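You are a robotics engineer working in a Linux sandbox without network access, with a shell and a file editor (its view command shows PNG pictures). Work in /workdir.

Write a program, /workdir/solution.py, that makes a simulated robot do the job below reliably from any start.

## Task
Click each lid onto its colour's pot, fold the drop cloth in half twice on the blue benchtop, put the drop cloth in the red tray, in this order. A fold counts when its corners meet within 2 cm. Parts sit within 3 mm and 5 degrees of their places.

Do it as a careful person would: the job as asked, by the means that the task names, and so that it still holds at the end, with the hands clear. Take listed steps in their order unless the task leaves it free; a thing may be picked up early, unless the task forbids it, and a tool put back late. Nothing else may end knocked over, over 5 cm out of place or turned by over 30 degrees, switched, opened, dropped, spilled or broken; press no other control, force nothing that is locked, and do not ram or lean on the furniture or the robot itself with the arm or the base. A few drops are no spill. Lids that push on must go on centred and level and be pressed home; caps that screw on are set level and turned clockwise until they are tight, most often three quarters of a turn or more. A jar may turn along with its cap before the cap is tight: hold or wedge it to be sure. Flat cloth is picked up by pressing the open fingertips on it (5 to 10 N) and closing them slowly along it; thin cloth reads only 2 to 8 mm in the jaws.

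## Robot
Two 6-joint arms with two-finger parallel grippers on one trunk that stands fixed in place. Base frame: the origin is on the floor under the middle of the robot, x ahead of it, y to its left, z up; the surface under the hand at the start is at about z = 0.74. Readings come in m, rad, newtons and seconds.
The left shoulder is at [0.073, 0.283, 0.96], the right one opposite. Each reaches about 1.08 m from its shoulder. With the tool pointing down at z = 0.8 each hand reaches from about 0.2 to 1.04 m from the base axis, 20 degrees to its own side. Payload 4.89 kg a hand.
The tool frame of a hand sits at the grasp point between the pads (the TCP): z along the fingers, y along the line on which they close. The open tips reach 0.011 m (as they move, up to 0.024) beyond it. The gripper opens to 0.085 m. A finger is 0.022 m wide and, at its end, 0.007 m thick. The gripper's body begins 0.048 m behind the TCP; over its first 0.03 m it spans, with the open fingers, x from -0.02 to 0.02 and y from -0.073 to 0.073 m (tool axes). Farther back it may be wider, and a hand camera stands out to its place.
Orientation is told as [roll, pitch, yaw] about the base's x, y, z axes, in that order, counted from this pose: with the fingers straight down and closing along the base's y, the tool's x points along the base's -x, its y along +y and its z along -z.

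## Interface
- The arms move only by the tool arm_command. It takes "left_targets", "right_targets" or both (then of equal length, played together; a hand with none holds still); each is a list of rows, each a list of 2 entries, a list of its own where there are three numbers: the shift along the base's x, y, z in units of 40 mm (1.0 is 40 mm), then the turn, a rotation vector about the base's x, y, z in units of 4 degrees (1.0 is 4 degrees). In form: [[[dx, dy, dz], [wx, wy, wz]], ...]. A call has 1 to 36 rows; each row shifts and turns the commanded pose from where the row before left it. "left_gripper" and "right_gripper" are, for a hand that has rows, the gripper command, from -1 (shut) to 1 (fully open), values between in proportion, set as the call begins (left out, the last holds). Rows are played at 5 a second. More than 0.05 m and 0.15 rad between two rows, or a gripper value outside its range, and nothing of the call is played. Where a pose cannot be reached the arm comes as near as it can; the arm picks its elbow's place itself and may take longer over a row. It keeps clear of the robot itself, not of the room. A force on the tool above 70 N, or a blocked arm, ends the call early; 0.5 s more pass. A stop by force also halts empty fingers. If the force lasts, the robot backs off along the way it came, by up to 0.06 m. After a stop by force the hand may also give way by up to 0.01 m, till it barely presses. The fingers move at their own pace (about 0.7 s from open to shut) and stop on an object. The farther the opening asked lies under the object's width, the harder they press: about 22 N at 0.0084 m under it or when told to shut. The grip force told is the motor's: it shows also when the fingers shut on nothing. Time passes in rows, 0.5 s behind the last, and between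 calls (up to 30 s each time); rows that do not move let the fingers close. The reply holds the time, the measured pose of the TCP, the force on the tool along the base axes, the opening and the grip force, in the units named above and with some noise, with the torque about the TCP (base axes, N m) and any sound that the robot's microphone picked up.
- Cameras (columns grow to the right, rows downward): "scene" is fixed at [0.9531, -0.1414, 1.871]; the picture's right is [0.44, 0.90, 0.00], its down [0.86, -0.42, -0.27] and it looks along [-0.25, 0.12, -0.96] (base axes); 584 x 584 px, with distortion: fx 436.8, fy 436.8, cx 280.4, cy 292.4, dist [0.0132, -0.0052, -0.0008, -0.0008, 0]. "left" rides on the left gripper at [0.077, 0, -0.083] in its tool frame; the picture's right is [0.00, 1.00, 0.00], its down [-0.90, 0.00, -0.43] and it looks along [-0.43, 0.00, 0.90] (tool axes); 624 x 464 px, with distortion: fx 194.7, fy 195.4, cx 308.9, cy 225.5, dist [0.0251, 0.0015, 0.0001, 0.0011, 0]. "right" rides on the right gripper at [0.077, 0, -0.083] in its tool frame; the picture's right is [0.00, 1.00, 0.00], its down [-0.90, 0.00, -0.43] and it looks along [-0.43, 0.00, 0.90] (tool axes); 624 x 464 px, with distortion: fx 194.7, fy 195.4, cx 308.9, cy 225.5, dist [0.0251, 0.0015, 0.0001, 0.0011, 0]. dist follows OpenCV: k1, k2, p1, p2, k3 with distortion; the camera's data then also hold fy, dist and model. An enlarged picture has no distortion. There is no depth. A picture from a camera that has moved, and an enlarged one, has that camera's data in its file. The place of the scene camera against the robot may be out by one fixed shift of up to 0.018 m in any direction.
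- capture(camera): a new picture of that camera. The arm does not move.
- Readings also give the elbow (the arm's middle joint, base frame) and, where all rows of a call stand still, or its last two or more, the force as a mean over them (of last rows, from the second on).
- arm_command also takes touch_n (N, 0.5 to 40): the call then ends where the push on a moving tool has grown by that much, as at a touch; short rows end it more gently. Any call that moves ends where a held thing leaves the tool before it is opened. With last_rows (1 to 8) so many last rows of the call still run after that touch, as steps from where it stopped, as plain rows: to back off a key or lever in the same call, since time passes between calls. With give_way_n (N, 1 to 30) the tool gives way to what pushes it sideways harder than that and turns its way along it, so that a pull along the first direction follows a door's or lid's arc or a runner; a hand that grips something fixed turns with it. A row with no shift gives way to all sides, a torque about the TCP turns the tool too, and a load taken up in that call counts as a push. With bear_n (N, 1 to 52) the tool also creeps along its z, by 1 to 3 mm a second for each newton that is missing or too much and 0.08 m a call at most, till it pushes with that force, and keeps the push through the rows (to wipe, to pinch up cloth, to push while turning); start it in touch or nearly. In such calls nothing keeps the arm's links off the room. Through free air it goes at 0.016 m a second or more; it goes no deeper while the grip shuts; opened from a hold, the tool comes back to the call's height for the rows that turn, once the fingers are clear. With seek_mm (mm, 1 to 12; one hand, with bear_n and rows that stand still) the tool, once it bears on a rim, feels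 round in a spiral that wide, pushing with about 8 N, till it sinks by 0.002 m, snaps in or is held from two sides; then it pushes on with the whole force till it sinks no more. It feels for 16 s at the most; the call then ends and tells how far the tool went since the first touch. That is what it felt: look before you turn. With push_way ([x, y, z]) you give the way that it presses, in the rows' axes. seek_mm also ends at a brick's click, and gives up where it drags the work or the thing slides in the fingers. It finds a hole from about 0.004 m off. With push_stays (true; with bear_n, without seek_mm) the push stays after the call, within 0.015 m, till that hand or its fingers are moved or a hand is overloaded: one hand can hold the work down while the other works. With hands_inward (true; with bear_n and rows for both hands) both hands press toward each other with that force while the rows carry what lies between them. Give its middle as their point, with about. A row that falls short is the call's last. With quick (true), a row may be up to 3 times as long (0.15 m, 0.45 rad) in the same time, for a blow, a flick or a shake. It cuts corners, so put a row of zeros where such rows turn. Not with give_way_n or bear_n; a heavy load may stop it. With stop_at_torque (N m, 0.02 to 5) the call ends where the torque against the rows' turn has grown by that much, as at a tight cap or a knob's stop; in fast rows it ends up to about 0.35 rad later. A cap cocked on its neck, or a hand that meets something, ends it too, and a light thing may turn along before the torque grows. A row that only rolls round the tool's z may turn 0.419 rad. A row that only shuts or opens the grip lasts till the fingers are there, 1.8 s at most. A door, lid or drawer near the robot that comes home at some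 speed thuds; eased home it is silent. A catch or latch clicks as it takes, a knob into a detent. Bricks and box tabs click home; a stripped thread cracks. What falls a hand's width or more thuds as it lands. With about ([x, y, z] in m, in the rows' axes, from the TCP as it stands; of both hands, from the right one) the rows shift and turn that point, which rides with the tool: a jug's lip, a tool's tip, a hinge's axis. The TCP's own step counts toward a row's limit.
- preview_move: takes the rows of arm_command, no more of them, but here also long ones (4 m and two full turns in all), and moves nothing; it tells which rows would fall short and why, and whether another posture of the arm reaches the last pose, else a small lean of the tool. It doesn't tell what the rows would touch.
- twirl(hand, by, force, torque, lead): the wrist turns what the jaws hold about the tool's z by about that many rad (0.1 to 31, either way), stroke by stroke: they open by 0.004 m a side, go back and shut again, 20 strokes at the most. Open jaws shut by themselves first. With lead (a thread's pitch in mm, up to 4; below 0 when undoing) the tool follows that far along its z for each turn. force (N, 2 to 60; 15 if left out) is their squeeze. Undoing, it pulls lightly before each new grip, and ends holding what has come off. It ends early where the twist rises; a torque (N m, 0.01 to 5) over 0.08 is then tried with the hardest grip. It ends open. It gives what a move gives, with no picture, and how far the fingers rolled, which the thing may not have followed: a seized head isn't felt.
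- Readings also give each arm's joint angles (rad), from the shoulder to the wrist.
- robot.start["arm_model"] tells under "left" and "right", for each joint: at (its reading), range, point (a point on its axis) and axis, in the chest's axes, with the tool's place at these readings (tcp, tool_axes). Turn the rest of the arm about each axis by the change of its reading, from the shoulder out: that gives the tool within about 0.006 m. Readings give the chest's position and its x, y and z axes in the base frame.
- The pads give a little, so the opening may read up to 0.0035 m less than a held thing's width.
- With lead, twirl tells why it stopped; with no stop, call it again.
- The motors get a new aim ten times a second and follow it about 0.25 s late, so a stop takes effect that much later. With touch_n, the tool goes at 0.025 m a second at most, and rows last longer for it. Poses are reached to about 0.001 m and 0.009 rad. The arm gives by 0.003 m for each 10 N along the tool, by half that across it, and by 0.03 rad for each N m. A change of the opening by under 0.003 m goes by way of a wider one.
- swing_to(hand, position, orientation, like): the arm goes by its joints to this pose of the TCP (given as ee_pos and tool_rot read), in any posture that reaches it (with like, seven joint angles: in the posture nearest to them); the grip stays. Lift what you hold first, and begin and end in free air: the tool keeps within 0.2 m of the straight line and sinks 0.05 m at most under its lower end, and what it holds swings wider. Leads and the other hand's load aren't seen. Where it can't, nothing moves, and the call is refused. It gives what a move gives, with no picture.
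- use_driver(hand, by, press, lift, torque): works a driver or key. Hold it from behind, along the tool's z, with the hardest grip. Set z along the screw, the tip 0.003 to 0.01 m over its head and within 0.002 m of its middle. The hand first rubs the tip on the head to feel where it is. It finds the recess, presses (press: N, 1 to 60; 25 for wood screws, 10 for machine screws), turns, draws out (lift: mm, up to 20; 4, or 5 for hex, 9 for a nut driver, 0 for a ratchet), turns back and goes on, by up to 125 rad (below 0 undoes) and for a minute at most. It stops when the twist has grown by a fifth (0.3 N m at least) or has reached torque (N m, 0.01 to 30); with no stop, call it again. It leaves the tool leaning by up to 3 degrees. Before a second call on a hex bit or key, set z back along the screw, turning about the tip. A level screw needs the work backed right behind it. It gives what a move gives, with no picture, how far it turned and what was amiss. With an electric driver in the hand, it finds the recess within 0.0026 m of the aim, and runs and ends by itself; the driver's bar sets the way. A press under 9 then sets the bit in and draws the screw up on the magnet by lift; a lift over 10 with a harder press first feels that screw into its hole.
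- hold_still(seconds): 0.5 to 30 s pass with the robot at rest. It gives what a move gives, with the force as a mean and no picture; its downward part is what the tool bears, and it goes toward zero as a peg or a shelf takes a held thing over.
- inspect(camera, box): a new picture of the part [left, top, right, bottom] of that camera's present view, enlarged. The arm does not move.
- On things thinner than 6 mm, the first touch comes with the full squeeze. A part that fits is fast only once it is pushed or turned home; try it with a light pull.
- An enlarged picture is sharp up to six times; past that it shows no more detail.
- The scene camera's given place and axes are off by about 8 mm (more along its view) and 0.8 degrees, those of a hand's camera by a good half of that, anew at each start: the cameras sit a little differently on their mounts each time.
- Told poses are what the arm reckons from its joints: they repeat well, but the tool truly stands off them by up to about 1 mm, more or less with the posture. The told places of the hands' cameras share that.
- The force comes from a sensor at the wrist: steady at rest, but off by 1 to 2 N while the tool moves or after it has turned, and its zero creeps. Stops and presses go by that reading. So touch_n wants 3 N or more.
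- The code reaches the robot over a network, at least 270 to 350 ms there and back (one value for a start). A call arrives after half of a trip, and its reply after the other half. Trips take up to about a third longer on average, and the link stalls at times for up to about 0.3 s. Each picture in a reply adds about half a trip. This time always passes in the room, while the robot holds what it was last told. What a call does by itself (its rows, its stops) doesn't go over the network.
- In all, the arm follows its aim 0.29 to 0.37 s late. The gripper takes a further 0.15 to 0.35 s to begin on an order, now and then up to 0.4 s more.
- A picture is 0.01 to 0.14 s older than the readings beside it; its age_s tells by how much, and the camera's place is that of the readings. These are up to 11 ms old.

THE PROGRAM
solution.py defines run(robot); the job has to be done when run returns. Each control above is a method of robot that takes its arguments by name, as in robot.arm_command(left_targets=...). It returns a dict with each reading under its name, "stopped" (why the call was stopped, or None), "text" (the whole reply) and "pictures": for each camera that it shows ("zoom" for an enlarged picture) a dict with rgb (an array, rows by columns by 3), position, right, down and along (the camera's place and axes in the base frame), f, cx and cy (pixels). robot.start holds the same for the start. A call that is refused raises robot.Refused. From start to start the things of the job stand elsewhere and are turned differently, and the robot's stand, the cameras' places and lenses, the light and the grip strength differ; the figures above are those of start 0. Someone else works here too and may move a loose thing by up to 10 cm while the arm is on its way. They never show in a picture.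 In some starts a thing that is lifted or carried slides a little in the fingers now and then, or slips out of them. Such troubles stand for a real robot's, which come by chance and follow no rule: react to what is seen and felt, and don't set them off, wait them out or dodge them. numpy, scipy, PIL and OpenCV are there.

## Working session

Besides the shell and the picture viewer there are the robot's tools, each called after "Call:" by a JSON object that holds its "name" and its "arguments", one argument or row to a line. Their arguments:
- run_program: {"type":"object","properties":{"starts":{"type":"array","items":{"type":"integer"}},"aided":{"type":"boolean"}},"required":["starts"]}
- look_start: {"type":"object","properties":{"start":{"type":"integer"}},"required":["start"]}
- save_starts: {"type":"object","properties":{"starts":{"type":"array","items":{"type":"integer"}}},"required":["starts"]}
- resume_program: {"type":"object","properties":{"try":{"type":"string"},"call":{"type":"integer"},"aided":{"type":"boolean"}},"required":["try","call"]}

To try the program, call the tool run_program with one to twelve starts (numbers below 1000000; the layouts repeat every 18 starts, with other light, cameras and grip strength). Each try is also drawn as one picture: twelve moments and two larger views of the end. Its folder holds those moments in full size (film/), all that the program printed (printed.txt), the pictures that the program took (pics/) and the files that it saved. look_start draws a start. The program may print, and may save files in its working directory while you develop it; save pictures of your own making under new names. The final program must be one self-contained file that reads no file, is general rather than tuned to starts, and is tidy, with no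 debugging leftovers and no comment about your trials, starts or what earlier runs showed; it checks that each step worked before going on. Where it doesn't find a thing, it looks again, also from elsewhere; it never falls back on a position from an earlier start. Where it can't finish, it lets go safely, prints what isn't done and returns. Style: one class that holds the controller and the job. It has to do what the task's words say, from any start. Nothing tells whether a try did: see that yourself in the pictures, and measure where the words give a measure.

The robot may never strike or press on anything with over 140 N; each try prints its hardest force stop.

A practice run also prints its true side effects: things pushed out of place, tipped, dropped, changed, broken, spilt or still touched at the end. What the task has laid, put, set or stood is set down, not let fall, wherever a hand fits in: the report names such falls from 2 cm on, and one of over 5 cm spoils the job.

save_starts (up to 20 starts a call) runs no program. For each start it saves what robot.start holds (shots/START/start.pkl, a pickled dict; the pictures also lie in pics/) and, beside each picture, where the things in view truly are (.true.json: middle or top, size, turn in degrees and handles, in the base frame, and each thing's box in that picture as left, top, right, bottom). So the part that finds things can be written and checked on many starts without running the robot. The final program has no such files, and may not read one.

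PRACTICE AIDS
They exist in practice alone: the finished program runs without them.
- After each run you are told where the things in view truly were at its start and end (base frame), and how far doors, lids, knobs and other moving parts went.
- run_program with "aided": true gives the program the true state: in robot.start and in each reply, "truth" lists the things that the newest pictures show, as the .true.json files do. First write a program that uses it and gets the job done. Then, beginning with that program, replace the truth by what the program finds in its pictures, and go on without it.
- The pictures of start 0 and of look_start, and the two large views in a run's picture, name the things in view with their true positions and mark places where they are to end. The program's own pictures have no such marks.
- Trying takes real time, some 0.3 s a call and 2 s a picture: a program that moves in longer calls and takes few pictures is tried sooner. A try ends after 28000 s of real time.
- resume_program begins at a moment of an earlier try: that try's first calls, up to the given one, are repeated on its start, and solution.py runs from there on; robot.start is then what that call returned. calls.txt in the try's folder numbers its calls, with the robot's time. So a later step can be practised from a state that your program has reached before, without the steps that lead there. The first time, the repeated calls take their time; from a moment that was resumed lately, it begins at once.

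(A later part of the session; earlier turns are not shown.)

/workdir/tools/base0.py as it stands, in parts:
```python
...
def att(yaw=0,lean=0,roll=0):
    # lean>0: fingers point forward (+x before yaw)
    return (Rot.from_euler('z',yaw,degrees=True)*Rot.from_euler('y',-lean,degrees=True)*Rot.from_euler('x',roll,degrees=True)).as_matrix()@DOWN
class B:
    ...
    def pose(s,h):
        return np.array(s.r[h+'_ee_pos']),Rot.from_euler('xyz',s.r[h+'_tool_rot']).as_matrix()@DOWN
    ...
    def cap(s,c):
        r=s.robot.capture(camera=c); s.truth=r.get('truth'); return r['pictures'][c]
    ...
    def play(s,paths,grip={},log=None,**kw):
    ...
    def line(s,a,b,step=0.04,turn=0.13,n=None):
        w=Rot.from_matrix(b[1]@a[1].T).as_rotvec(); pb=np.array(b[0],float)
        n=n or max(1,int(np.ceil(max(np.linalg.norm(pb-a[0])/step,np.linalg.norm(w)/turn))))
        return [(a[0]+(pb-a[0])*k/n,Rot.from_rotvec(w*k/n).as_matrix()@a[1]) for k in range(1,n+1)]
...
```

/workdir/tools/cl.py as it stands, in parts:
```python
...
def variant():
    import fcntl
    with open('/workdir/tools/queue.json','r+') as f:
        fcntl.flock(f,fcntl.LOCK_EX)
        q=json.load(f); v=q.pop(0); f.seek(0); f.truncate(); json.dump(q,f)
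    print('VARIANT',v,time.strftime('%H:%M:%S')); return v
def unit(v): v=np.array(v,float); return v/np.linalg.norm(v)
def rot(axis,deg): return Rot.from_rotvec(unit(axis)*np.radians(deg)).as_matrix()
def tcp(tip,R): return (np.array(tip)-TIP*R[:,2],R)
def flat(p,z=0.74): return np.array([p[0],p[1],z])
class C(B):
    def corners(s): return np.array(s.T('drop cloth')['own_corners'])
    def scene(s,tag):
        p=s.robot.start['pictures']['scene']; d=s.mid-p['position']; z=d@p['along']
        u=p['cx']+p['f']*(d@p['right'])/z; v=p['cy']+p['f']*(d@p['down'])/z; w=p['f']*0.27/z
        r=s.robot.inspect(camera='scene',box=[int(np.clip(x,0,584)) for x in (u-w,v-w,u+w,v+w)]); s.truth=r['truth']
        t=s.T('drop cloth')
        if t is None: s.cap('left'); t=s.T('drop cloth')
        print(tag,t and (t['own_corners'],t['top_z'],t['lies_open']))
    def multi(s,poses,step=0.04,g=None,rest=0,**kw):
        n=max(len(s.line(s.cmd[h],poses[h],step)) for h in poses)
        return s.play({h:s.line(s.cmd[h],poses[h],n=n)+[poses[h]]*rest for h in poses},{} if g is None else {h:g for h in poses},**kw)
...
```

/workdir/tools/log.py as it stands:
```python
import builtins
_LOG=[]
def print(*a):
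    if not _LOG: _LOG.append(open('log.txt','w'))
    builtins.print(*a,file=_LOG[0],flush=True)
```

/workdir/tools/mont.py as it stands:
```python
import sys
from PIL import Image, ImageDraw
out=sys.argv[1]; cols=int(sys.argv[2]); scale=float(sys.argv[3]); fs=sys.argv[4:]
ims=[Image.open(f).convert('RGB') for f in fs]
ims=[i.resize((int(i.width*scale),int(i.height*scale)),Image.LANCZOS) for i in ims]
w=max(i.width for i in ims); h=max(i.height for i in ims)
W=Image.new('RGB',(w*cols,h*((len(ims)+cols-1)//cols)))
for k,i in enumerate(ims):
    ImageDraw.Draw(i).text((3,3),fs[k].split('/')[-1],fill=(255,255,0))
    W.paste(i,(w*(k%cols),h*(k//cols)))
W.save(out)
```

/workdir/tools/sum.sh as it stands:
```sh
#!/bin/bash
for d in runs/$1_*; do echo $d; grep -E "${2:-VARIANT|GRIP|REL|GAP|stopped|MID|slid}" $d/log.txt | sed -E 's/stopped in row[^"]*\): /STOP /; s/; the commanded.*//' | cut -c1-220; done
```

```bash
cd /workdir && bash tools/sum.sh 012; for s in 1 19 37 55 73; do ls runs/012_start$s/pics/*zoom.png; done | tr '\n' ' ' > /tmp/l; python3 tools/mont.py /tmp/m.png 4 0.55 $(cat /tmp/l)
```

```text
runs/012_start1
VARIANT {'dir': 45, 'a': 0.022, 's': 0.022, 'op': 0.04} 22:43:15
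GRIP [('left', 0.0021, 21.9), ('right', 0.0023, 21.3)]
REL pinch [[-3, 4, -11], [-8, -9, -10]] D 324 T -0.9 far [[0.932, 0.111, 0.741], [0.936, -0.286, 0.741]]
REL hang [[0, 2, -14], [-7, -7, -13]] D 321 T -1.1 far [[0.689, 0.1, 0.78], [0.696, -0.295, 0.787]]
REL half [[2, 2, -14], [-5, -8, -14]] D 321 T -1.3 far [[0.717, 0.105, 0.741], [0.745, -0.288, 0.741]]
REL down [[5, -3, -7], [-9, -10, -6]] D 321 T -1.1 far [[0.722, 0.105, 0.741], [0.746, -0.286, 0.741]]
GAP 1 [[48, -29, 1], [14, 24, 1]] 0.761 0.49 22:45:45
runs/012_start19
VARIANT {'dir': -90, 'a': 0.028, 's': 0.013, 'op': 0.04} 22:43:15
GRIP [('left', 0.0026, 30.6), ('right', 0.0026, 30.4)]
REL pinch [[-13, 14, -8], [-13, -13, -9]] D 372 T 1.0 far [[0.932, 0.111, 0.741], [0.938, -0.286, 0.741]]
REL hang [[-6, 13, -14], [-8, -13, -14]] D 366 T 1.3 far [[0.68, 0.106, 0.766], [0.69, -0.289, 0.765]]
REL half [[0, 13, -16], [-5, -13, -15]] D 367 T 0.7 far [[0.708, 0.107, 0.741], [0.712, -0.289, 0.741]]
REL down [[-14, 14, -5], [-15, -12, -5]] D 366 T 1.2 far [[0.705, 0.106, 0.741], [0.711, -0.288, 0.741]]
GAP 1 [[27, -2, 2], [29, 5, 2]] 0.768 0.52 22:45:43
runs/012_start37
VARIANT {'dir': 45, 'a': 0.011, 's': 0.011, 'op': 0.05, 'follow': 0} 22:43:16
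GRIP [('left', 0.002, 32.9), ('right', 0.0023, 8.2)]
REL pinch [[-3, -2, 0], [-5, 3, 0]] D 374 T 3.0 far [[0.915, 0.109, 0.741], [0.917, -0.286, 0.741]]
REL hang [[-3, -2, 0], [-5, 5, 0]] D 337 T 0.2 far [[0.661, 0.119, 0.777], [0.672, -0.275, 0.754]]
REL half [[-2, -1, -1], [-4, 4, -1]] D 337 T 1.0 far [[0.686, 0.121, 0.741], [0.672, -0.276, 0.741]]
REL down [[-3, -2, -1], [-5, 4, 0]] D 337 T 0.6 far [[0.687, 0.121, 0.741], [0.673, -0.276, 0.741]]
GAP 1 [[2, -15, 2], [17, 23, 3]] 0.759 0.52 22:45:39
runs/012_start55
VARIANT {'dir': 0, 'a': 0.013, 's': 0.028, 'op': 0.04} 22:43:15
GRIP [('left', 0.0025, 25.4), ('right', 0.0028, 4.9)]
REL pinch [[-13, 11, -9], [-13, -11, -10]] D 301 T -0.1 far [[0.93, 0.11, 0.741], [0.935, -0.287, 0.741]]
REL hang [[-13, 6, -13], [-12, -6, -14]] D 297 T 0.1 far [[0.678, 0.104, 0.811], [0.667, -0.289, 0.809]]
REL half [[-10, 6, -15], [-10, -6, -16]] D 297 T -0.1 far [[0.689, 0.105, 0.741], [0.694, -0.29, 0.741]]
REL down [[-13, 14, -5], [-13, -14, -4]] D 296 T 0.1 far [[0.689, 0.107, 0.741], [0.694, -0.291, 0.741]]
GAP 1 [[2, -17, 2], [0, 14, 2]] 0.755 0.51 22:45:43
runs/012_start73
VARIANT {'dir': -90, 'a': 0.012, 's': 0.013, 'op': 0.04, 'follow': 0} 22:43:16
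GRIP [('left', 0.0025, 34.0), ('right', 0.0025, 33.9)]
REL pinch [[0, 12, 0], [0, -12, 1]] D 371 T 2.5 far [[0.916, 0.11, 0.741], [0.922, -0.287, 0.741]]
REL hang [[-1, 13, 0], [0, -11, 1]] D 367 T 2.3 far [[0.644, 0.105, 0.767], [0.652, -0.291, 0.767]]
REL half [[0, 13, 0], [0, -12, 0]] D 367 T 2.4 far [[0.669, 0.107, 0.741], [0.673, -0.29, 0.741]]
REL down [[0, 13, 0], [0, -12, 0]] D 366 T 2.3 far [[0.67, 0.107, 0.741], [0.674, -0.29, 0.741]]
GAP 1 [[13, -2, 4], [9, 2, 2]] 0.757 0.52 22:45:28
runs/012_start91
VARIANT {'dir': -90, 'a': 0.028, 's': 0.03, 'op': 0.04, 'follow': 0} 22:43:16
GRIP [('left', 0.0024, 23.7), ('right', 0.0, 19.7)]
```

View /tmp/m.png

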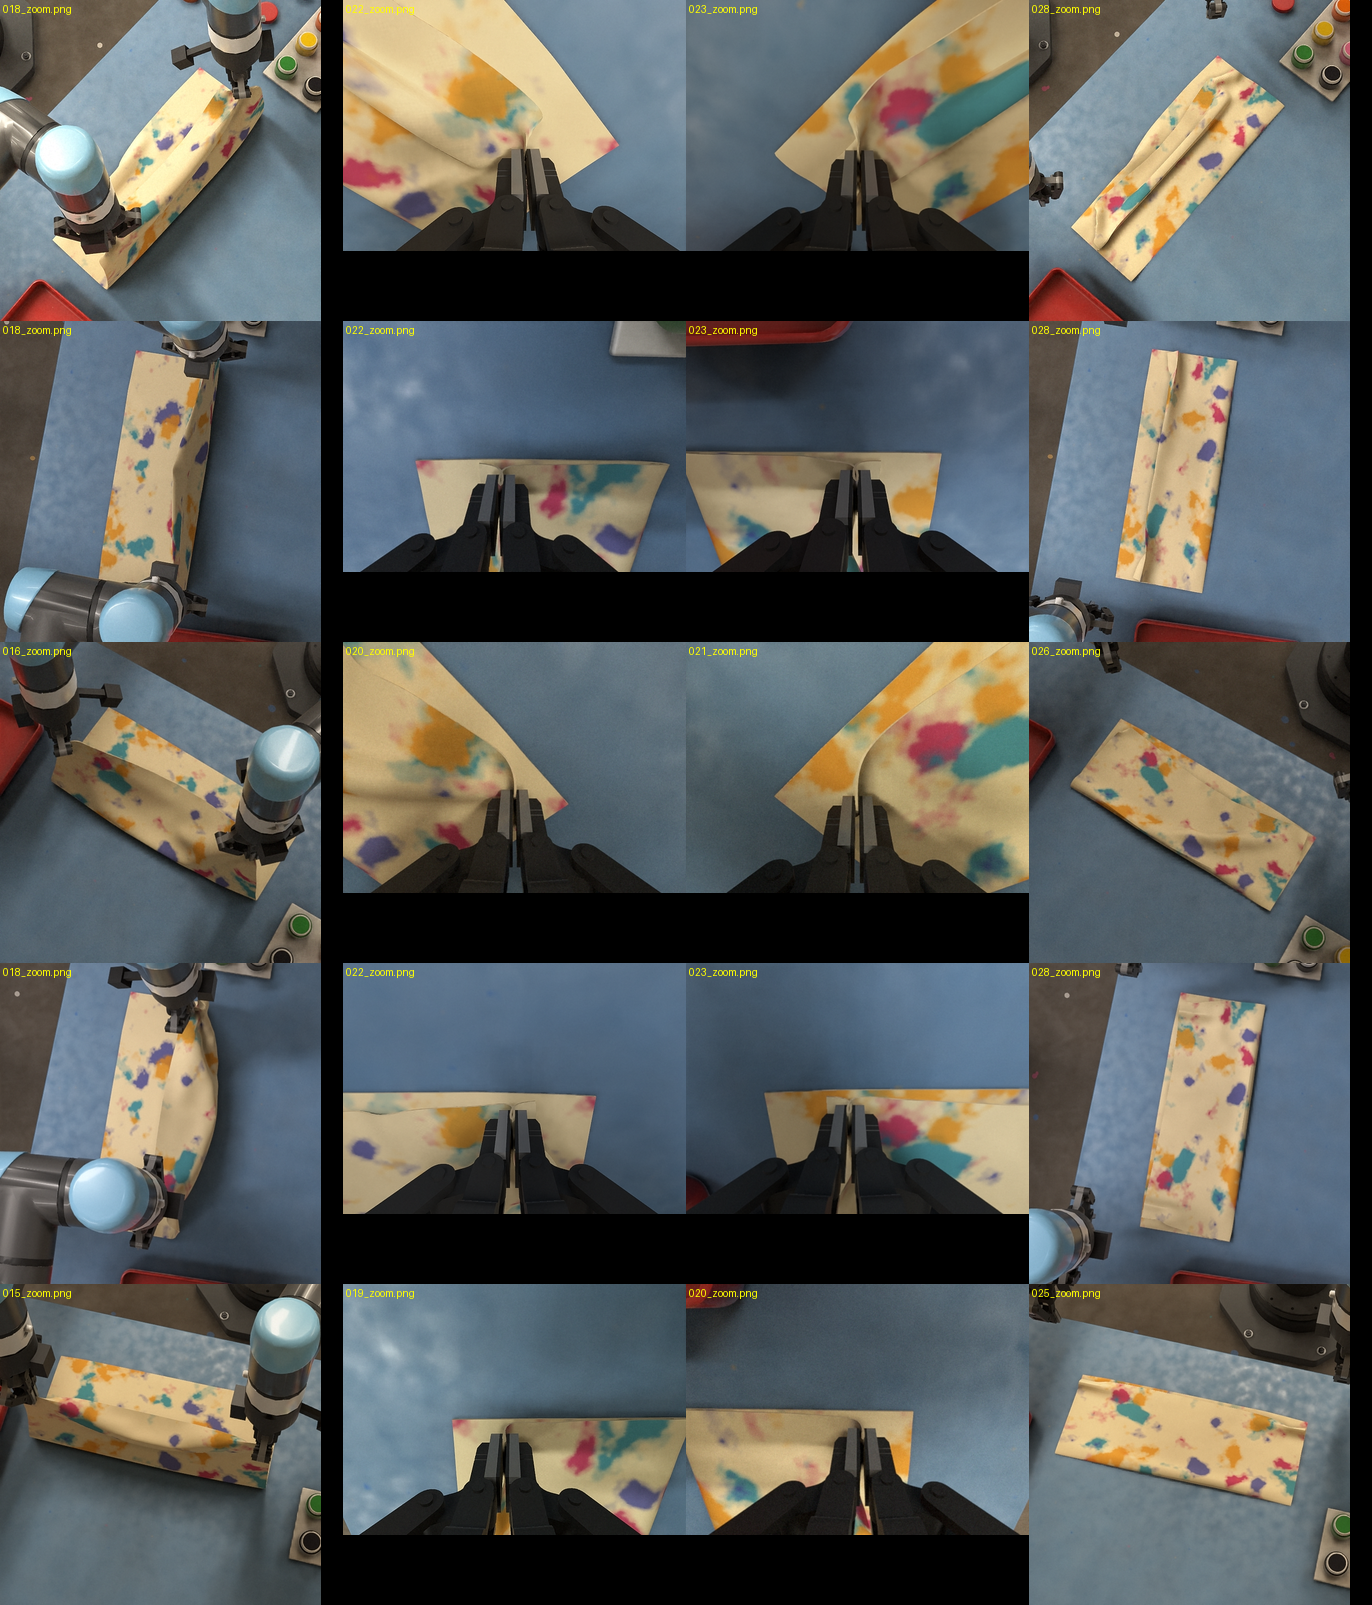

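```bash
cd /workdir && cat > tools/e10.py <<'EOF'
def run(robot):
    V=variant(); b=C(robot); H=('left','right'); G=V.get
    def look():
        for cam in ('right','scene','left'):
            b.cap(cam)
            if b.T('drop cloth'): return b.corners()
    tray=b.T('cloth tray')
    c=b.corners(); b.mid=mid=c.mean(0); xb=b.T('blue benchtop')['top'][0]-0.35
    iFL,iFR,iNL,iNR=[int(np.argmax((c[:,:2]-mid[:2])@s)) for s in ([1,1],[1,-1],[-1,1],[-1,-1])]
    FL,FR,NL,NR=[flat(c[i]) for i in (iFL,iFR,iNL,iNR)]
    v=unit(NL-NR); u=np.cross(v,Z); yaw=np.degrees(np.arctan2(u[1],u[0]))
    tip=lambda h: b.pose(h)[0]+b.pose(h)[1][:,2]*TIP
    def hold(H,n,g,**kw): b.play({h:[b.cmd[h]]*n for h in H},{} if g is None else {h:g for h in H},**kw)
    def mm(d): return np.round(1000*np.array([u,v,Z])@d).astype(int).tolist()
    def gaps(tag,c,pairs): print('GAP',tag,[mm(c[i]-c[j]) for i,j in pairs],b.T('drop cloth')['top_z'],b.T('drop cloth')['lies_open'],time.strftime('%H:%M:%S'))
    sg={'left':1,'right':-1}; iF={'left':iFL,'right':iFR}; iN={'left':iNL,'right':iNR}
    def pinch(P,R0,op,f,z):
        H=list(P)
        b.multi({h:tcp(P[h]+0.05*Z,R0[h]) for h in H},g=op)
        b.multi({h:tcp(P[h]+z*Z,R0[h]) for h in H},step=0.015,rest=1,log='above')
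        hold(H,3,None,bear_n=f,push_way=[0,0,-1],log='bear')
        hold(H,2,0.0005,bear_n=f,push_way=[0,0,-1],log='close')
        for h in H: b.cmd[h]=b.pose(h)
        b.multi({h:(b.cmd[h][0]+0.012*Z,R0[h]) for h in H},g=0,step=0.005,rest=1,log='lift')
        for h in H: b.cmd[h]=b.pose(h)
        print('GRIP',[(h,b.r[h+'_opening'],b.r[h+'_finger_force']) for h in H])
        return all(b.r[h+'_opening']>0.0005 for h in H)
    def through(poses,step=0.015,rest=0,log=None):
        H=list(poses[0]); paths={h:[] for h in H}
        for T in poses:
            A={h:paths[h][-1] if paths[h] else b.cmd[h] for h in H}
            n=max(len(b.line(A[h],T[h],step)) for h in H)
            for h in H: paths[h]+=b.line(A[h],T[h],n=n)
        b.play({h:paths[h]+[paths[h][-1]]*rest for h in H},log=log)
    ins=G('in',0.032); op=ins+0.008; s=G('s',0.013)
    R0={h:att(yaw-sg[h]*90) for h in H}
    if not pinch({h:flat(c[iN[h]])+(ins-op/2)*u-sg[h]*s*v for h in H},R0,op,7,0.003): return
    M=flat((tip('left')+tip('right'))/2); D=0.397-2*s-0.004
    def path(pts,step=0.015,rest=0,log=None):
        through([{h:tcp(M+x*u+sg[h]*D/2*v+z*Z,rot(v,-l)@R0[h]) for h in H} for x,z,l in pts],step,rest,log)
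    Lh=0.297-ins
    path([(0.04,0.1,0),(0.08,Lh+0.02,0)],0.025)
    M=flat([xb+0.065,M[1]+0.07]); u=np.array([1.,0,0]); v=np.cross(Z,u); R0={h:att(-sg[h]*90) for h in H}
    path([(0,Lh+0.02,0),(0.02,Lh,0),(0.06,Lh-0.02,0),(0.18,Lh-0.13,10),(0.14,0.11,10)],0.014); c=look()
    v=unit(flat(c[iFL])-flat(c[iFR])); u=np.cross(v,Z); yaw=np.degrees(np.arctan2(u[1],u[0])); R0={h:att(yaw-sg[h]*90) for h in H}
    print('REL landed',mm(flat((c[iFL]+c[iFR])/2)-M),round(yaw,1))
    M=flat((c[iFL]+c[iFR])/2)+ins*u; ze=G('zend',0.018)
    path([(0.05,0.075,0),(0.01,0.04,0),(0,0.025,0),(0,ze,0)],0.012,rest=1,log='down')
    if G('iron'):
        hold(H,1,0.03)
        b.multi({h:(b.cmd[h][0]-0.06*u,b.cmd[h][1]) for h in H},step=0.01)
    else:
        b.play({h:b.line(b.cmd[h],(b.cmd[h][0]-u*op/2,b.cmd[h][1]),n=3) for h in H},{h:op+0.01 for h in H},log='open')
    b.multi({h:(b.cmd[h][0]+0.06*Z,b.cmd[h][1]) for h in H},step=0.015)
    b.multi({'left':(np.array([0.55,0.55,0.98]),att()),'right':(b.cmd['right'][0]+0.1*Z-0.08*u,att())})
    b.mid=M+0.05*u; b.scene('end'); c=look(); gaps('1',c,[(iNL,iFL),(iNR,iFR)])
    # second fold
    h='right'; ins=G('in2',0.04); op=ins+0.008; al=G('al',0.045)
    R=rot(u,G('tilt',3))@att(yaw); R=rot(u,G('tilt',3))@att(yaw)
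    if not pinch({h:flat(c[iFL])+al*u-(ins-op/2)*v},{h:R},op,G('f2',8),0.006): return
    c=look(); P=flat(tip(h)); print('REL2',[mm(c[i]-tip(h)) for i in (iFL,iNL)])
    Q=flat(c[iFR])+al*u+(ins-0.005)*v; L=np.linalg.norm(Q-P); ze=G('zend2',0.022); r1=G('roll',35)
    def at(t): return tcp(P+(Q-P)*(0.5*(1-np.cos(t*np.pi))/2+0.5*t)+Z*(0.012+(ze-0.012)*t+G('hgt',0.42)*L*np.sin(t*np.pi)),rot(u,np.interp(t,[0,0.15,0.8,1],[0,-20,r1,r1]))@att(yaw))
    b.play({h:[at(t) for t in np.linspace(0,0.6,17)[1:]]}); b.cap(h)
    b.play({h:[at(t) for t in np.linspace(0.6,1,14)[1:]]},log='down'); c=look(); print('REL2',[mm(c[i]-tip(h)) for i in (iFL,iNL)])
    hold([h],1,0.035,log='open')
    R=b.cmd[h][1]
    b.multi({h:(b.cmd[h][0]-0.04*v+0.01*Z,R)},step=0.01)
    b.multi({h:(b.cmd[h][0]+0.06*Z,R)},step=0.02)
    b.multi({h:(b.cmd[h][0]+0.06*Z-0.1*u,att(yaw))})
    b.scene('end'); c=look(); gaps('2',c,[(iNR,iFR),(iNL,iFR),(iFL,iFR)])
    # to the tray
    ins=G('in3',0.05); op=ins+0.012; al=G('al3',0.03)
    R=rot(u,G('tilt3',6))@att(yaw)
    if not pinch({h:flat(c[iFR])+al*u+(ins-op/2)*v},{h:R},op,G('f3',10),0.012): return
    P=flat(tip(h)); Lh=0.198-ins
    ty=(tray['yaw']+180)%180-90; tu=np.array([np.cos(np.radians(ty)),np.sin(np.radians(ty)),0]); tv=np.cross(Z,tu); T=flat(tray['top'])
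    through([{h:tcp(P+0.04*v+0.09*Z,att(yaw))},{h:tcp(P+0.09*v+(Lh+0.07)*Z,att(yaw))}],log='up'); c=look(); print('REL3',[mm(c[i]-tip(h)) for i in (iFR,iNR,iNL,iFL)])
    u,v=-tv,tu; R=att(ty-90); E=T+(al-0.074)*u+(ins-0.099)*v
    through([{h:tcp(E+x*v+z*Z,rot(u,r)@R)} for x,z,r in [(Lh,Lh+0.07,20),(Lh-0.01,Lh+0.02,20),(Lh-0.06,Lh-0.02,0),(0.01,0.04,0),(0,0.022,0)]],0.014,rest=1,log='down')
    b.cap(h)
    b.play({h:b.line(b.cmd[h],(b.cmd[h][0]-v*0.02,b.cmd[h][1]),n=3)},{h:op},log='open')
    b.multi({h:(b.cmd[h][0]+0.1*Z,R)},step=0.015)
    b.multi({'right':(np.array([0.55,-0.5,0.95]),att())})
    b.mid=T; b.scene('end'); c=look(); gaps('3',c,[(iNR,iFR),(iNL,iFR),(iFL,iFR)]); print('MID',mm(b.T('drop cloth')['centre']-T))
EOF
cat tools/log.py tools/base0.py tools/cl.py tools/e10.py > solution.py
cat > tools/queue.json <<'EOF'
[{"al":0.02,"al3":0.015},
{"al":0.045,"iron":1,"zend":0.008},
{"al":0.07,"in":0.026,"al3":0.05},
{"al":0.045,"roll":0,"iron":1,"zend":0.014,"al3":0.015},
{"al":0.045,"in2":0.03,"in":0.026,"zend":0.012},
{"al":0.07,"in2":0.03,"roll":45,"al3":0.07,"in3":0.04}]
EOF
```

```text
(no output)
```

Call:
{"name": "run_program", "arguments": {
  "starts": [1,19,37,55,73,91],
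  "aided": true
}}

```text
start 1: the program ran to its end; ended at 95 s after 45 calls; force stops 1, the hardest at 93 N; side effects: none; picture: runs/013_start1/film.png
truly, at the start (base frame, m): red pot lid middle [0.741, 0.264, 0.746], turned 4.0 degrees; orange pot lid middle [0.611, 0.209, 0.746], turned -29.0 degrees; yellow pot lid middle [0.692, 0.331, 0.746], turned -31.0 degrees; green pot lid middle [0.667, 0.42, 0.746], turned -95.0 degrees; blue pot lid middle [0.74, 0.511, 0.746], turned -67.0 degrees; purple pot lid middle [0.765, 0.349, 0.746], turned -170.0 degrees; pink pot lid middle [0.822, 0.455, 0.746], turned 171.0 degrees; black pot lid middle [0.596, 0.325, 0.746], turned -121.0 degrees; drop cloth middle [0.79, -0.09, 0.741], its own corners [[0.638, 0.107, 0.741], [0.643, -0.29, 0.741], [0.94, -0.283, 0.741], [0.935, 0.105, 0.741]], 100% lying open; blue benchtop top [0.935, -0.05, 0.74], turned 0.0 degrees; cloth tray top [0.901, -0.447, 0.744], turned -88.0 degrees; paint pot set middle [0.865, 0.285, 0.758], turned -90.0 degrees; red tray middle [0.901, -0.447, 0.755], turned -88.0 degrees
truly, at the end (base frame, m): red pot lid middle [0.741, 0.264, 0.746], turned 4.0 degrees; orange pot lid middle [0.611, 0.209, 0.746], turned -29.0 degrees; yellow pot lid middle [0.692, 0.331, 0.746], turned -31.0 degrees; green pot lid middle [0.667, 0.42, 0.746], turned -95.0 degrees; blue pot lid middle [0.74, 0.511, 0.746], turned -67.0 degrees; purple pot lid middle [0.765, 0.349, 0.746], turned -170.0 degrees; pink pot lid middle [0.822, 0.455, 0.746], turned 171.0 degrees; black pot lid middle [0.596, 0.325, 0.746], turned -121.0 degrees; drop cloth middle [0.924, -0.353, 0.756], its own corners [[0.893, -0.338, 0.791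], [0.827, -0.401, 0.745], [0.987, -0.47, 0.745], [0.856, -0.165, 0.741]], 39% lying open; blue benchtop top [0.935, -0.05, 0.74], turned 0.0 degrees; cloth tray top [0.901, -0.447, 0.744], turned -88.0 degrees; red tray middle [0.901, -0.447, 0.755], turned -88.0 degrees

start 19: the program ran to its end; ended at 101 s after 46 calls; force stops 0; side effects: none; picture: runs/013_start19/film.png
truly, at the start (base frame, m): red pot lid middle [0.741, 0.264, 0.746], turned 4.0 degrees; orange pot lid middle [0.611, 0.209, 0.746], turned -29.0 degrees; yellow pot lid middle [0.692, 0.331, 0.746], turned -31.0 degrees; green pot lid middle [0.667, 0.42, 0.746], turned -95.0 degrees; blue pot lid middle [0.74, 0.511, 0.746], turned -67.0 degrees; purple pot lid middle [0.765, 0.349, 0.746], turned -170.0 degrees; pink pot lid middle [0.822, 0.455, 0.746], turned 171.0 degrees; black pot lid middle [0.596, 0.325, 0.746], turned -121.0 degrees; drop cloth middle [0.79, -0.09, 0.741], its own corners [[0.638, 0.107, 0.741], [0.643, -0.29, 0.741], [0.94, -0.283, 0.741], [0.935, 0.105, 0.741]], 100% lying open; blue benchtop top [0.935, -0.05, 0.74], turned 0.0 degrees; cloth tray top [0.901, -0.447, 0.744], turned -88.0 degrees; paint pot set middle [0.865, 0.285, 0.758], turned -90.0 degrees
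truly, at the end (base frame, m): red pot lid middle [0.741, 0.264, 0.746], turned 4.0 degrees; orange pot lid middle [0.611, 0.209, 0.746], turned -29.0 degrees; yellow pot lid middle [0.692, 0.331, 0.746], turned -31.0 degrees; green pot lid middle [0.667, 0.42, 0.746], turned -95.0 degrees; blue pot lid middle [0.74, 0.511, 0.746], turned -67.0 degrees; purple pot lid middle [0.765, 0.349, 0.746], turned -170.0 degrees; pink pot lid middle [0.822, 0.455, 0.746], turned 171.0 degrees; black pot lid middle [0.596, 0.325, 0.746], turned -121.0 degrees; drop cloth middle [0.935, -0.373, 0.764], its own corners [[0.825, -0.401, 0.745], [0.823, -0.385, 0.745], [0.981, -0.272, 0.749], [1.01, -0.303, 0.756]], 22% lying open; blue benchtop top [0.935, -0.05, 0.74], turned 0.0 degrees; cloth tray top [0.901, -0.447, 0.744], turned -88.0 degrees; red tray middle [0.901, -0.447, 0.755], turned -88.0 degrees

start 37: the program ran to its end; ended at 97 s after 45 calls; force stops 0; side effects: none; picture: runs/013_start37/film.png
truly, at the start (base frame, m): red pot lid middle [0.741, 0.264, 0.746], turned 4.0 degrees; orange pot lid middle [0.611, 0.209, 0.746], turned -29.0 degrees; yellow pot lid middle [0.692, 0.331, 0.746], turned -31.0 degrees; green pot lid middle [0.667, 0.42, 0.746], turned -95.0 degrees; blue pot lid middle [0.74, 0.511, 0.746], turned -67.0 degrees; purple pot lid middle [0.765, 0.349, 0.746], turned -170.0 degrees; pink pot lid middle [0.822, 0.455, 0.746], turned 171.0 degrees; black pot lid middle [0.596, 0.325, 0.746], turned -121.0 degrees; drop cloth middle [0.79, -0.09, 0.741], its own corners [[0.638, 0.107, 0.741], [0.643, -0.29, 0.741], [0.94, -0.283, 0.741], [0.935, 0.105, 0.741]], 100% lying open; blue benchtop top [0.935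, -0.05, 0.74], turned 0.0 degrees; cloth tray top [0.901, -0.447, 0.744], turned -88.0 degrees; paint pot set middle [0.865, 0.285, 0.758], turned -90.0 degrees
truly, at the end (base frame, m): red pot lid middle [0.741, 0.264, 0.746], turned 4.0 degrees; orange pot lid middle [0.611, 0.209, 0.746], turned -29.0 degrees; yellow pot lid middle [0.692, 0.331, 0.746], turned -31.0 degrees; green pot lid middle [0.667, 0.42, 0.746], turned -95.0 degrees; blue pot lid middle [0.74, 0.511, 0.746], turned -67.0 degrees; purple pot lid middle [0.765, 0.349, 0.746], turned -170.0 degrees; pink pot lid middle [0.822, 0.455, 0.746], turned 171.0 degrees; black pot lid middle [0.596, 0.325, 0.746], turned -121.0 degrees; drop cloth middle [0.931, -0.406, 0.759], its own corners [[0.828, -0.392, 0.772], [0.821, -0.38, 0.756], [0.823, -0.383, 0.748], [0.922, -0.298, 0.741]], 28% lying open; blue benchtop top [0.935, -0.05, 0.74], turned 0.0 degrees; cloth tray top [0.901, -0.447, 0.744], turned -88.0 degrees; red tray middle [0.901, -0.447, 0.755], turned -88.0 degrees

start 55: the program ran to its end; ended at 11 s after 5 calls; force stops 0; side effects: none; picture: runs/013_start55/film.png
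truly, at the start (base frame, m): red pot lid middle [0.741, 0.264, 0.746], turned 4.0 degrees; orange pot lid middle [0.611, 0.209, 0.746], turned -29.0 degrees; yellow pot lid middle [0.692, 0.331, 0.746], turned -31.0 degrees; green pot lid middle [0.667, 0.42, 0.746], turned -95.0 degrees; blue pot lid middle [0.74, 0.511, 0.746], turned -67.0 degrees; purple pot lid middle [0.765, 0.349, 0.746], turned -170.0 degrees; pink pot lid middle [0.822, 0.455, 0.746], turned 171.0 degrees; black pot lid middle [0.596, 0.325, 0.746], turned -121.0 degrees; drop cloth middle [0.79, -0.09, 0.741], its own corners [[0.638, 0.107, 0.741], [0.643, -0.29, 0.741], [0.94, -0.283, 0.741], [0.935, 0.105, 0.741]], 100% lying open; blue benchtop top [0.935, -0.05, 0.74], turned 0.0 degrees; cloth tray top [0.901, -0.447, 0.744], turned -88.0 degrees; paint pot set middle [0.865, 0.285, 0.758], turned -90.0 degrees; red tray middle [0.901, -0.447, 0.755], turned -88.0 degrees
truly, at the end (base frame, m): red pot lid middle [0.741, 0.264, 0.746], turned 4.0 degrees; orange pot lid middle [0.611, 0.209, 0.746], turned -29.0 degrees; yellow pot lid middle [0.692, 0.331, 0.746], turned -31.0 degrees; green pot lid middle [0.667, 0.42, 0.746], turned -95.0 degrees; blue pot lid middle [0.74, 0.511, 0.746], turned -67.0 degrees; purple pot lid middle [0.765, 0.349, 0.746], turned -170.0 degrees; pink pot lid middle [0.822, 0.455, 0.746], turned 171.0 degrees; black pot lid middle [0.596, 0.325, 0.746], turned -121.0 degrees; drop cloth middle [0.776, -0.093, 0.741], its own corners [[0.628, 0.1, 0.741], [0.628, -0.287, 0.741], [0.923, -0.29, 0.741], [0.922, 0.107, 0.741]], 99% lying open; blue benchtop top [0.935, -0.05, 0.74], turned 0.0 degrees; cloth tray top [0.901, -0.447, 0.744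], turned -88.0 degrees; paint pot set middle [0.865, 0.285, 0.758], turned -90.0 degrees; red tray middle [0.901, -0.447, 0.755], turned -88.0 degrees

start 73: the program ran to its end; ended at 102 s after 46 calls; force stops 0; side effects: none; picture: runs/013_start73/film.png
truly, at the start (base frame, m): red pot lid middle [0.741, 0.264, 0.746], turned 4.0 degrees; orange pot lid middle [0.611, 0.209, 0.746], turned -29.0 degrees; yellow pot lid middle [0.692, 0.331, 0.746], turned -31.0 degrees; green pot lid middle [0.667, 0.42, 0.746], turned -95.0 degrees; blue pot lid middle [0.74, 0.511, 0.746], turned -67.0 degrees; purple pot lid middle [0.765, 0.349, 0.746], turned -170.0 degrees; pink pot lid middle [0.822, 0.455, 0.746], turned 171.0 degrees; black pot lid middle [0.596, 0.325, 0.746], turned -121.0 degrees; drop cloth middle [0.79, -0.09, 0.741], its own corners [[0.638, 0.107, 0.741], [0.643, -0.29, 0.741], [0.94, -0.283, 0.741], [0.935, 0.105, 0.741]], 100% lying open; blue benchtop top [0.935, -0.05, 0.74], turned 0.0 degrees; cloth tray top [0.901, -0.447, 0.744], turned -88.0 degrees
truly, at the end (base frame, m): red pot lid middle [0.741, 0.264, 0.746], turned 4.0 degrees; orange pot lid middle [0.611, 0.209, 0.746], turned -29.0 degrees; yellow pot lid middle [0.692, 0.331, 0.746], turned -31.0 degrees; green pot lid middle [0.667, 0.42, 0.746], turned -95.0 degrees; blue pot lid middle [0.74, 0.511, 0.746], turned -67.0 degrees; purple pot lid middle [0.765, 0.349, 0.746], turned -170.0 degrees; pink pot lid middle [0.822, 0.455, 0.746], turned 171.0 degrees; black pot lid middle [0.596, 0.325, 0.746], turned -121.0 degrees; drop cloth middle [0.928, -0.382, 0.762], its own corners [[0.817, -0.383, 0.76], [0.84, -0.41, 0.752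], [1.004, -0.316, 0.773], [0.971, -0.331, 0.775]], 22% lying open; blue benchtop top [0.935, -0.05, 0.74], turned 0.0 degrees; cloth tray top [0.901, -0.447, 0.744], turned -88.0 degrees; red tray middle [0.901, -0.447, 0.755], turned -88.0 degrees

start 91: the program ran to its end; ended at 11 s after 5 calls; force stops 0; side effects: drop cloth is still touched; picture: runs/013_start91/film.png
truly, at the start (base frame, m): red pot lid middle [0.741, 0.264, 0.746], turned 4.0 degrees; orange pot lid middle [0.611, 0.209, 0.746], turned -29.0 degrees; yellow pot lid middle [0.692, 0.331, 0.746], turned -31.0 degrees; green pot lid middle [0.667, 0.42, 0.746], turned -95.0 degrees; blue pot lid middle [0.74, 0.511, 0.746], turned -67.0 degrees; purple pot lid middle [0.765, 0.349, 0.746], turned -170.0 degrees; pink pot lid middle [0.822, 0.455, 0.746], turned 171.0 degrees; black pot lid middle [0.596, 0.325, 0.746], turned -121.0 degrees; drop cloth middle [0.79, -0.09, 0.741], its own corners [[0.638, 0.107, 0.741], [0.643, -0.29, 0.741], [0.94, -0.283, 0.741], [0.935, 0.105, 0.741]], 100% lying open; blue benchtop top [0.935, -0.05, 0.74], turned 0.0 degrees; cloth tray top [0.901, -0.447, 0.744], turned -88.0 degrees; paint pot set middle [0.865, 0.285, 0.758], turned -90.0 degrees
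truly, at the end (base frame, m): red pot lid middle [0.741, 0.264, 0.746], turned 4.0 degrees; orange pot lid middle [0.611, 0.209, 0.746], turned -29.0 degrees; yellow pot lid middle [0.692, 0.331, 0.746], turned -31.0 degrees; green pot lid middle [0.667, 0.42, 0.746], turned -95.0 degrees; blue pot lid middle [0.74, 0.511, 0.746], turned -67.0 degrees; purple pot lid middle [0.765, 0.349, 0.746], turned -170.0 degrees; pink pot lid middle [0.822, 0.455, 0.746], turned 171.0 degrees; black pot lid middle [0.596, 0.325, 0.746], turned -121.0 degrees; drop cloth middle [0.776, -0.074, 0.742], its own corners [[0.636, 0.096, 0.742], [0.629, -0.272, 0.741], [0.928, -0.268, 0.741], [0.909, 0.129, 0.741]], 97% lying open; blue benchtop top [0.935, -0.05, 0.74], turned 0.0 degrees; cloth tray top [0.901, -0.447, 0.744], turned -88.0 degrees; paint pot set middle [0.865, 0.285, 0.758], turned -90.0 degrees; red tray middle [0.901, -0.447, 0.755], turned -88.0 degrees
```

```bash
cd /workdir && bash tools/sum.sh 013; cat > tools/sel.py <<'EOF'
import sys,glob,os
# sel.py RUN pattern -> files per start
for d in sorted(glob.glob(f'/workdir/runs/{sys.argv[1]}_*')):
    print(d,' '.join(os.path.basename(f) for f in sorted(glob.glob(d+'/pics/*.png'))[3:]))
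EOF
python3 tools/sel.py 013
```

```text
runs/013_start1
VARIANT {'al': 0.07, 'in2': 0.03, 'roll': 45, 'al3': 0.07, 'in3': 0.04} 22:47:36
GRIP [('left', 0.0023, 21.7), ('right', 0.0023, 22.1)]
REL landed [10, -3, 0] 1.0
GAP 1 [[9, -1, 2], [8, 1, 2]] 0.754 0.52 22:48:58
GRIP [('right', 0.0023, 22.1)]
REL2 [[-70, 28, -9], [-54, 27, -6]]
down 51.4 ('right', [0.7353, 0.0273, 0.7666], [0.1, -0.8, 2.9], 0.0023, 21.5) ['stops so far: 1, the hardest at 93 N', 'STOP the force on the tool passed its limit at 93 N (the readings are from after the stop)
REL2 [[-62, 143, 0], [-54, 35, 12]]
GAP 2 [[8, 1, 2], [13, 230, 13], [11, 391, 0]] 0.772 0.47 22:50:19
GRIP [('right', 0.0021, 21.6)]
REL3 [[48, -88, -180], [-25, -34, 4], [-56, 76, -197], [-80, 244, -228]]
GAP 3 [[-75, -157, 0], [-135, -89, 46], [-309, -120, -4]] 0.793 0.39 22:52:21
MID [-93, 26, 16]
runs/013_start19
VARIANT {'al': 0.045, 'roll': 0, 'iron': 1, 'zend': 0.014, 'al3': 0.015} 22:47:35
GRIP [('left', 0.0026, 30.5), ('right', 0.0026, 30.7)]
REL landed [12, -2, 0] 1.2
GAP 1 [[10, -2, 3], [8, 2, 2]] 0.758 0.52 22:49:02
GRIP [('right', 0.0019, 31.4)]
REL2 [[-48, 33, -9], [-42, 13, 13]]
REL2 [[-112, 153, -22], [-45, -9, 9]]
GAP 2 [[1, 2, 2], [15, -15, 8], [-67, 187, 0]] 0.777 0.33 22:50:31
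GRIP [('right', 0.0109, 31.0)]
REL3 [[-74, -39, -209], [-10, -2, 4], [-3, -4, 1], [-69, 6, -211]]
GAP 3 [[107, -162, -4], [123, -160, -4], [32, 28, 7]] 0.806 0.22 22:52:48
MID [-73, 37, 24]
runs/013_start37
VARIANT {'al': 0.02, 'al3': 0.015} 22:47:33
GRIP [('left', 0.0023, 32.9), ('right', 0.0023, 32.8)]
REL landed [5, 0, 0] 0.1
GAP 1 [[10, -1, 2], [6, 1, 2]] 0.754 0.52 22:48:54
GRIP [('right', 0.0023, 33.2)]
REL2 [[-19, 33, -9], [-15, 0, 2]]
REL2 [[-81, 215, -21], [-15, -1, 1]]
GAP 2 [[3, 0, 2], [6, 24, 17], [-61, 250, 0]] 0.777 0.37 22:50:22
GRIP [('right', 0.0041, 33.0)]
REL3 [[-11, -1, -2], [-12, 0, 2], [-4, 2, 20], [-71, 81, -215]]
GAP 3 [[-3, -2, 8], [9, 5, 24], [-81, 102, -7]] 0.804 0.28 22:52:44
MID [-40, 31, 19]
runs/013_start55
VARIANT {'al': 0.07, 'in': 0.026, 'al3': 0.05} 22:47:34
lift 10.7 ('left', [0.6462, 0.0942, 0.7704], [-0.1, 2.0, 1.2], 0.0, 21.1) ('right', [0.6521, -0.2767, 0.7691], [1.0, -0.1, -1.7], 0.0, 21.3) ['STOP the held thing left the tool
GRIP [('left', 0.0, 21.1), ('right', 0.0, 21.3)]
runs/013_start73
VARIANT {'al': 0.045, 'iron': 1, 'zend': 0.008} 22:47:34
GRIP [('left', 0.0025, 33.8), ('right', 0.0025, 33.5)]
REL landed [8, -1, 0] 0.4
GAP 1 [[5, -6, 2], [14, 4, 2]] 0.757 0.48 22:49:11
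GRIP [('right', 0.0025, 33.7)]
REL2 [[-43, 27, -9], [-46, 23, 11]]
REL2 [[-79, 158, -21], [-37, -35, 0]]
GAP 2 [[13, 5, 2], [5, 0, 14], [-35, 192, 0]] 0.771 0.31 22:50:37
GRIP [('right', 0.0029, 20.9)]
REL3 [[-52, 38, -190], [-14, -22, 5], [-23, 1, 29], [-26, 21, -202]]
GAP 3 [[88, -167, -21], [60, -189, -13], [14, -34, 2]] 0.792 0.22 22:53:04
MID [-64, 29, 22]
runs/013_start91
VARIANT {'al': 0.045, 'in2': 0.03, 'in': 0.026, 'zend': 0.012} 22:47:36
GRIP [('left', 0.002, 23.7), ('right', 0.0, 17.6)]
/workdir/runs/013_start1 011_right.png 018_zoom.png 019_right.png 027_right.png 029_right.png 032_right.png 038_zoom.png 039_right.png 048_right.png 052_right.png 058_zoom.png 059_right.png
/workdir/runs/013_start19 011_right.png 019_zoom.png 020_right.png 028_right.png 030_right.png 033_right.png 039_zoom.png 040_right.png 049_right.png 053_right.png 059_zoom.png 060_right.png
/workdir/runs/013_start37 011_right.png 018_zoom.png 019_right.png 027_right.png 029_right.png 032_right.png 038_zoom.png 039_right.png 048_right.png 052_right.png 058_zoom.png 059_right.png
/workdir/runs/013_start55 
/workdir/runs/013_start73 011_right.png 019_zoom.png 020_right.png 028_right.png 030_right.png 033_right.png 040_zoom.png 041_right.png 050_right.png 054_right.png 060_zoom.png 061_right.png
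/workdir/runs/013_start91 
```

```bash
cd /workdir && cat runs/013_start1/log.txt | cut -c1-600; sed -n 24,34p runs/013_start1/calls.txt | cut -c1-300
```

```text
VARIANT {'al': 0.07, 'in2': 0.03, 'roll': 45, 'al3': 0.07, 'in3': 0.04} 22:47:36
above 5.3 ('left', [0.6502, 0.0939, 0.7666], [3.9, 0.9, -2.2], 0.04, 0.1) ('right', [0.6542, -0.2759, 0.7674], [0.5, 6.7, -1.6], 0.0403, 0.0) []
bear 6.8 ('left', [0.6513, 0.0938, 0.7632], [5.2, 1.2, 7.2], 0.0411, 1.6) ('right', [0.6555, -0.2761, 0.7628], [1.1, 6.7, 8.7], 0.0416, 1.1) []
close 8.9 ('left', [0.6516, 0.0939, 0.7657], [5.7, 0.7, 8.2], 0.0023, 21.4) ('right', [0.6556, -0.2761, 0.7654], [2.3, 6.8, 7.2], 0.0023, 21.8) []
lift 10.7 ('left', [0.6499, 0.094, 0.7727], [3.7, 0.7, -2.3], 0.0023, 21.7) ('right', [0.6539, -0.2764, 0.773], [1.0, 5.7, -2.0], 0.0023, 22.1) []
GRIP [('left', 0.0023, 21.7), ('right', 0.0023, 22.1)]
REL landed [10, -3, 0] 1.0
down 25.5 ('left', [0.6891, 0.1603, 0.7828], [3.6, 1.2, -1.2], 0.0023, 22.0) ('right', [0.6959, -0.2065, 0.7822], [0.7, 5.5, -1.6], 0.0023, 21.7) []
open 27.6 ('left', [0.6689, 0.1597, 0.7821], [4.1, 1.1, -1.8], 0.0504, 0.0) ('right', [0.6755, -0.2066, 0.7824], [1.1, 6.3, -1.1], 0.0504, 0.0) []
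end ([[0.666, 0.173, 0.743], [0.672, -0.221, 0.743], [0.664, -0.222, 0.741], [0.657, 0.174, 0.741]], 0.754, 0.52)
GAP 1 [[9, -1, 2], [8, 1, 2]] 0.754 0.52 22:48:58
above 40.5 ('right', [0.7273, 0.1635, 0.7708], [-0.2, 0.4, 0.0], 0.0385, 0.2) []
bear 42.0 ('right', [0.7278, 0.1639, 0.7653], [-1.8, -0.4, 9.3], 0.0387, 1.0) []
close 43.9 ('right', [0.7277, 0.1635, 0.766], [-0.3, -1.5, 7.3], 0.0023, 21.7) []
lift 45.6 ('right', [0.7273, 0.1632, 0.7742], [0.3, 0.0, 0.3], 0.0023, 22.1) []
GRIP [('right', 0.0023, 22.1)]
REL2 [[-70, 28, -9], [-54, 27, -6]]
None 47.8 ('right', [0.7261, 0.1411, 0.8334], [0.2, 0.6, 0.1], 0.0023, 22.0) ['right hand out of reach, approached as far as the arm can: row 4 (row 4: joint 3 at its end (1 is at the shoulder); short by 0.009 m and 0.052 rad)']
down 51.4 ('right', [0.7353, 0.0273, 0.7666], [0.1, -0.8, 2.9], 0.0023, 21.5) ['stops so far: 1, the hardest at 93 N', 'stopped in row 13 (right hand): the force on the tool passed its limit at 93 N (the readings are from after the stop); the commanded pose is now the measured one']
REL2 [[-62, 143, 0], [-54, 35, 12]]
open 53.4 ('right', [0.735, 0.0287, 0.7661], [-0.3, 1.0, 3.8], 0.0356, 0.1) ['stops so far: 1, the hardest at 93 N']
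None 55.3 ('right', [0.7355, -0.0113, 0.7741], [1.0, 0.6, 0.2], 0.0356, 0.1) ['stops so far: 1, the hardest at 93 N']
None 57.0 ('right', [0.7354, -0.0115, 0.8341], [-0.1, 1.1, 0.1], 0.0356, 0.0) ['stops so far: 1, the hardest at 93 N']
None 58.5 ('right', [0.6357, -0.0137, 0.8936], [0.5, 1.1, 0.1], 0.0356, 0.1) ['stops so far: 1, the hardest at 93 N']
end ([[0.673, -0.014, 0.754], [0.672, -0.243, 0.743], [0.664, -0.244, 0.741], [0.668, 0.147, 0.741]], 0.772, 0.47)
GAP 2 [[8, 1, 2], [13, 230, 13], [11, 391, 0]] 0.772 0.47 22:50:19
None 61.7 ('right', [0.7332, -0.2303, 0.8122], [-0.1, 0.1, 0.5], 0.0525, 0.1) ['stops so far: 1, the hardest at 93 N']
above 63.4 ('right', [0.7334, -0.2301, 0.7735], [0.0, -0.6, 0.6], 0.0525, 0.0) ['stops so far: 1, the hardest at 93 N']
bear 64.9 ('right', [0.7336, -0.2302, 0.7635], [-0.6, 0.5, 3.2], 0.0525, 0.6) ['stops so far: 1, the hardest at 93 N']
close 67.2 ('right', [0.7341, -0.2294, 0.7658], [0.4, 1.2, 9.3], 0.0021, 21.8) ['stops so far: 1, the hardest at 93 N']
lift 69.0 ('right', [0.7336, -0.2305, 0.7733], [-0.3, 0.6, -0.2], 0.0021, 21.6) ['stops so far: 1, the hardest at 93 N']
GRIP [('right', 0.0021, 21.6)]
up 73.3 ('right', [0.7318, -0.1369, 0.993], [-0.1, 0.2, 0.0], 0.0021, 21.5) ['stops so far: 1, the hardest at 93 N']
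REL3 [[48, -88, -180], [-25, -34, 4], [-56, 76, -197], [-80, 244, -228]]
down 85.8 ('right', [0.843, -0.4442, 0.7852], [-1.0, -5.9, 2.3], 0.0021, 21.6) ['stops so far: 1, the hardest at 93 N']
open 88.4 ('right', [0.823, -0.445, 0.7857], [-0.3, -6.4, 1.9], 0.0515, 0.1) ['stops so far: 1, the hardest at 93 N']
None 90.7 ('right', [0.8233, -0.4448, 0.8859], [-0.6, -5.3, 1.6], 0.0515, 0.1) ['stops so far: 1, the hardest at 93 N']
None 94.2 ('right', [0.5508, -0.4983, 0.9493], [-0.2, -0.4, 0.4], 0.0515, 0.1) ['stops so far: 1, the hardest at 93 N']
end ([[0.893, -0.338, 0.791], [0.827, -0.401, 0.745], [0.987, -0.47, 0.745], [0.856, -0.165, 0.741]], 0.793, 0.39)
GAP 3 [[-75, -157, 0], [-135, -89, 46], [-309, -120, -4]] 0.793 0.39 22:52:21
MID [-93, 26, 16]
24 51.7 s capture
25 53.4 s arm_command
26 55.3 s arm_command
27 57.0 s arm_command
28 58.5 s arm_command
29 58.8 s inspect
30 59.2 s capture
31 61.7 s arm_command
32 63.4 s arm_command
33 64.9 s arm_command
34 67.2 s arm_command
```

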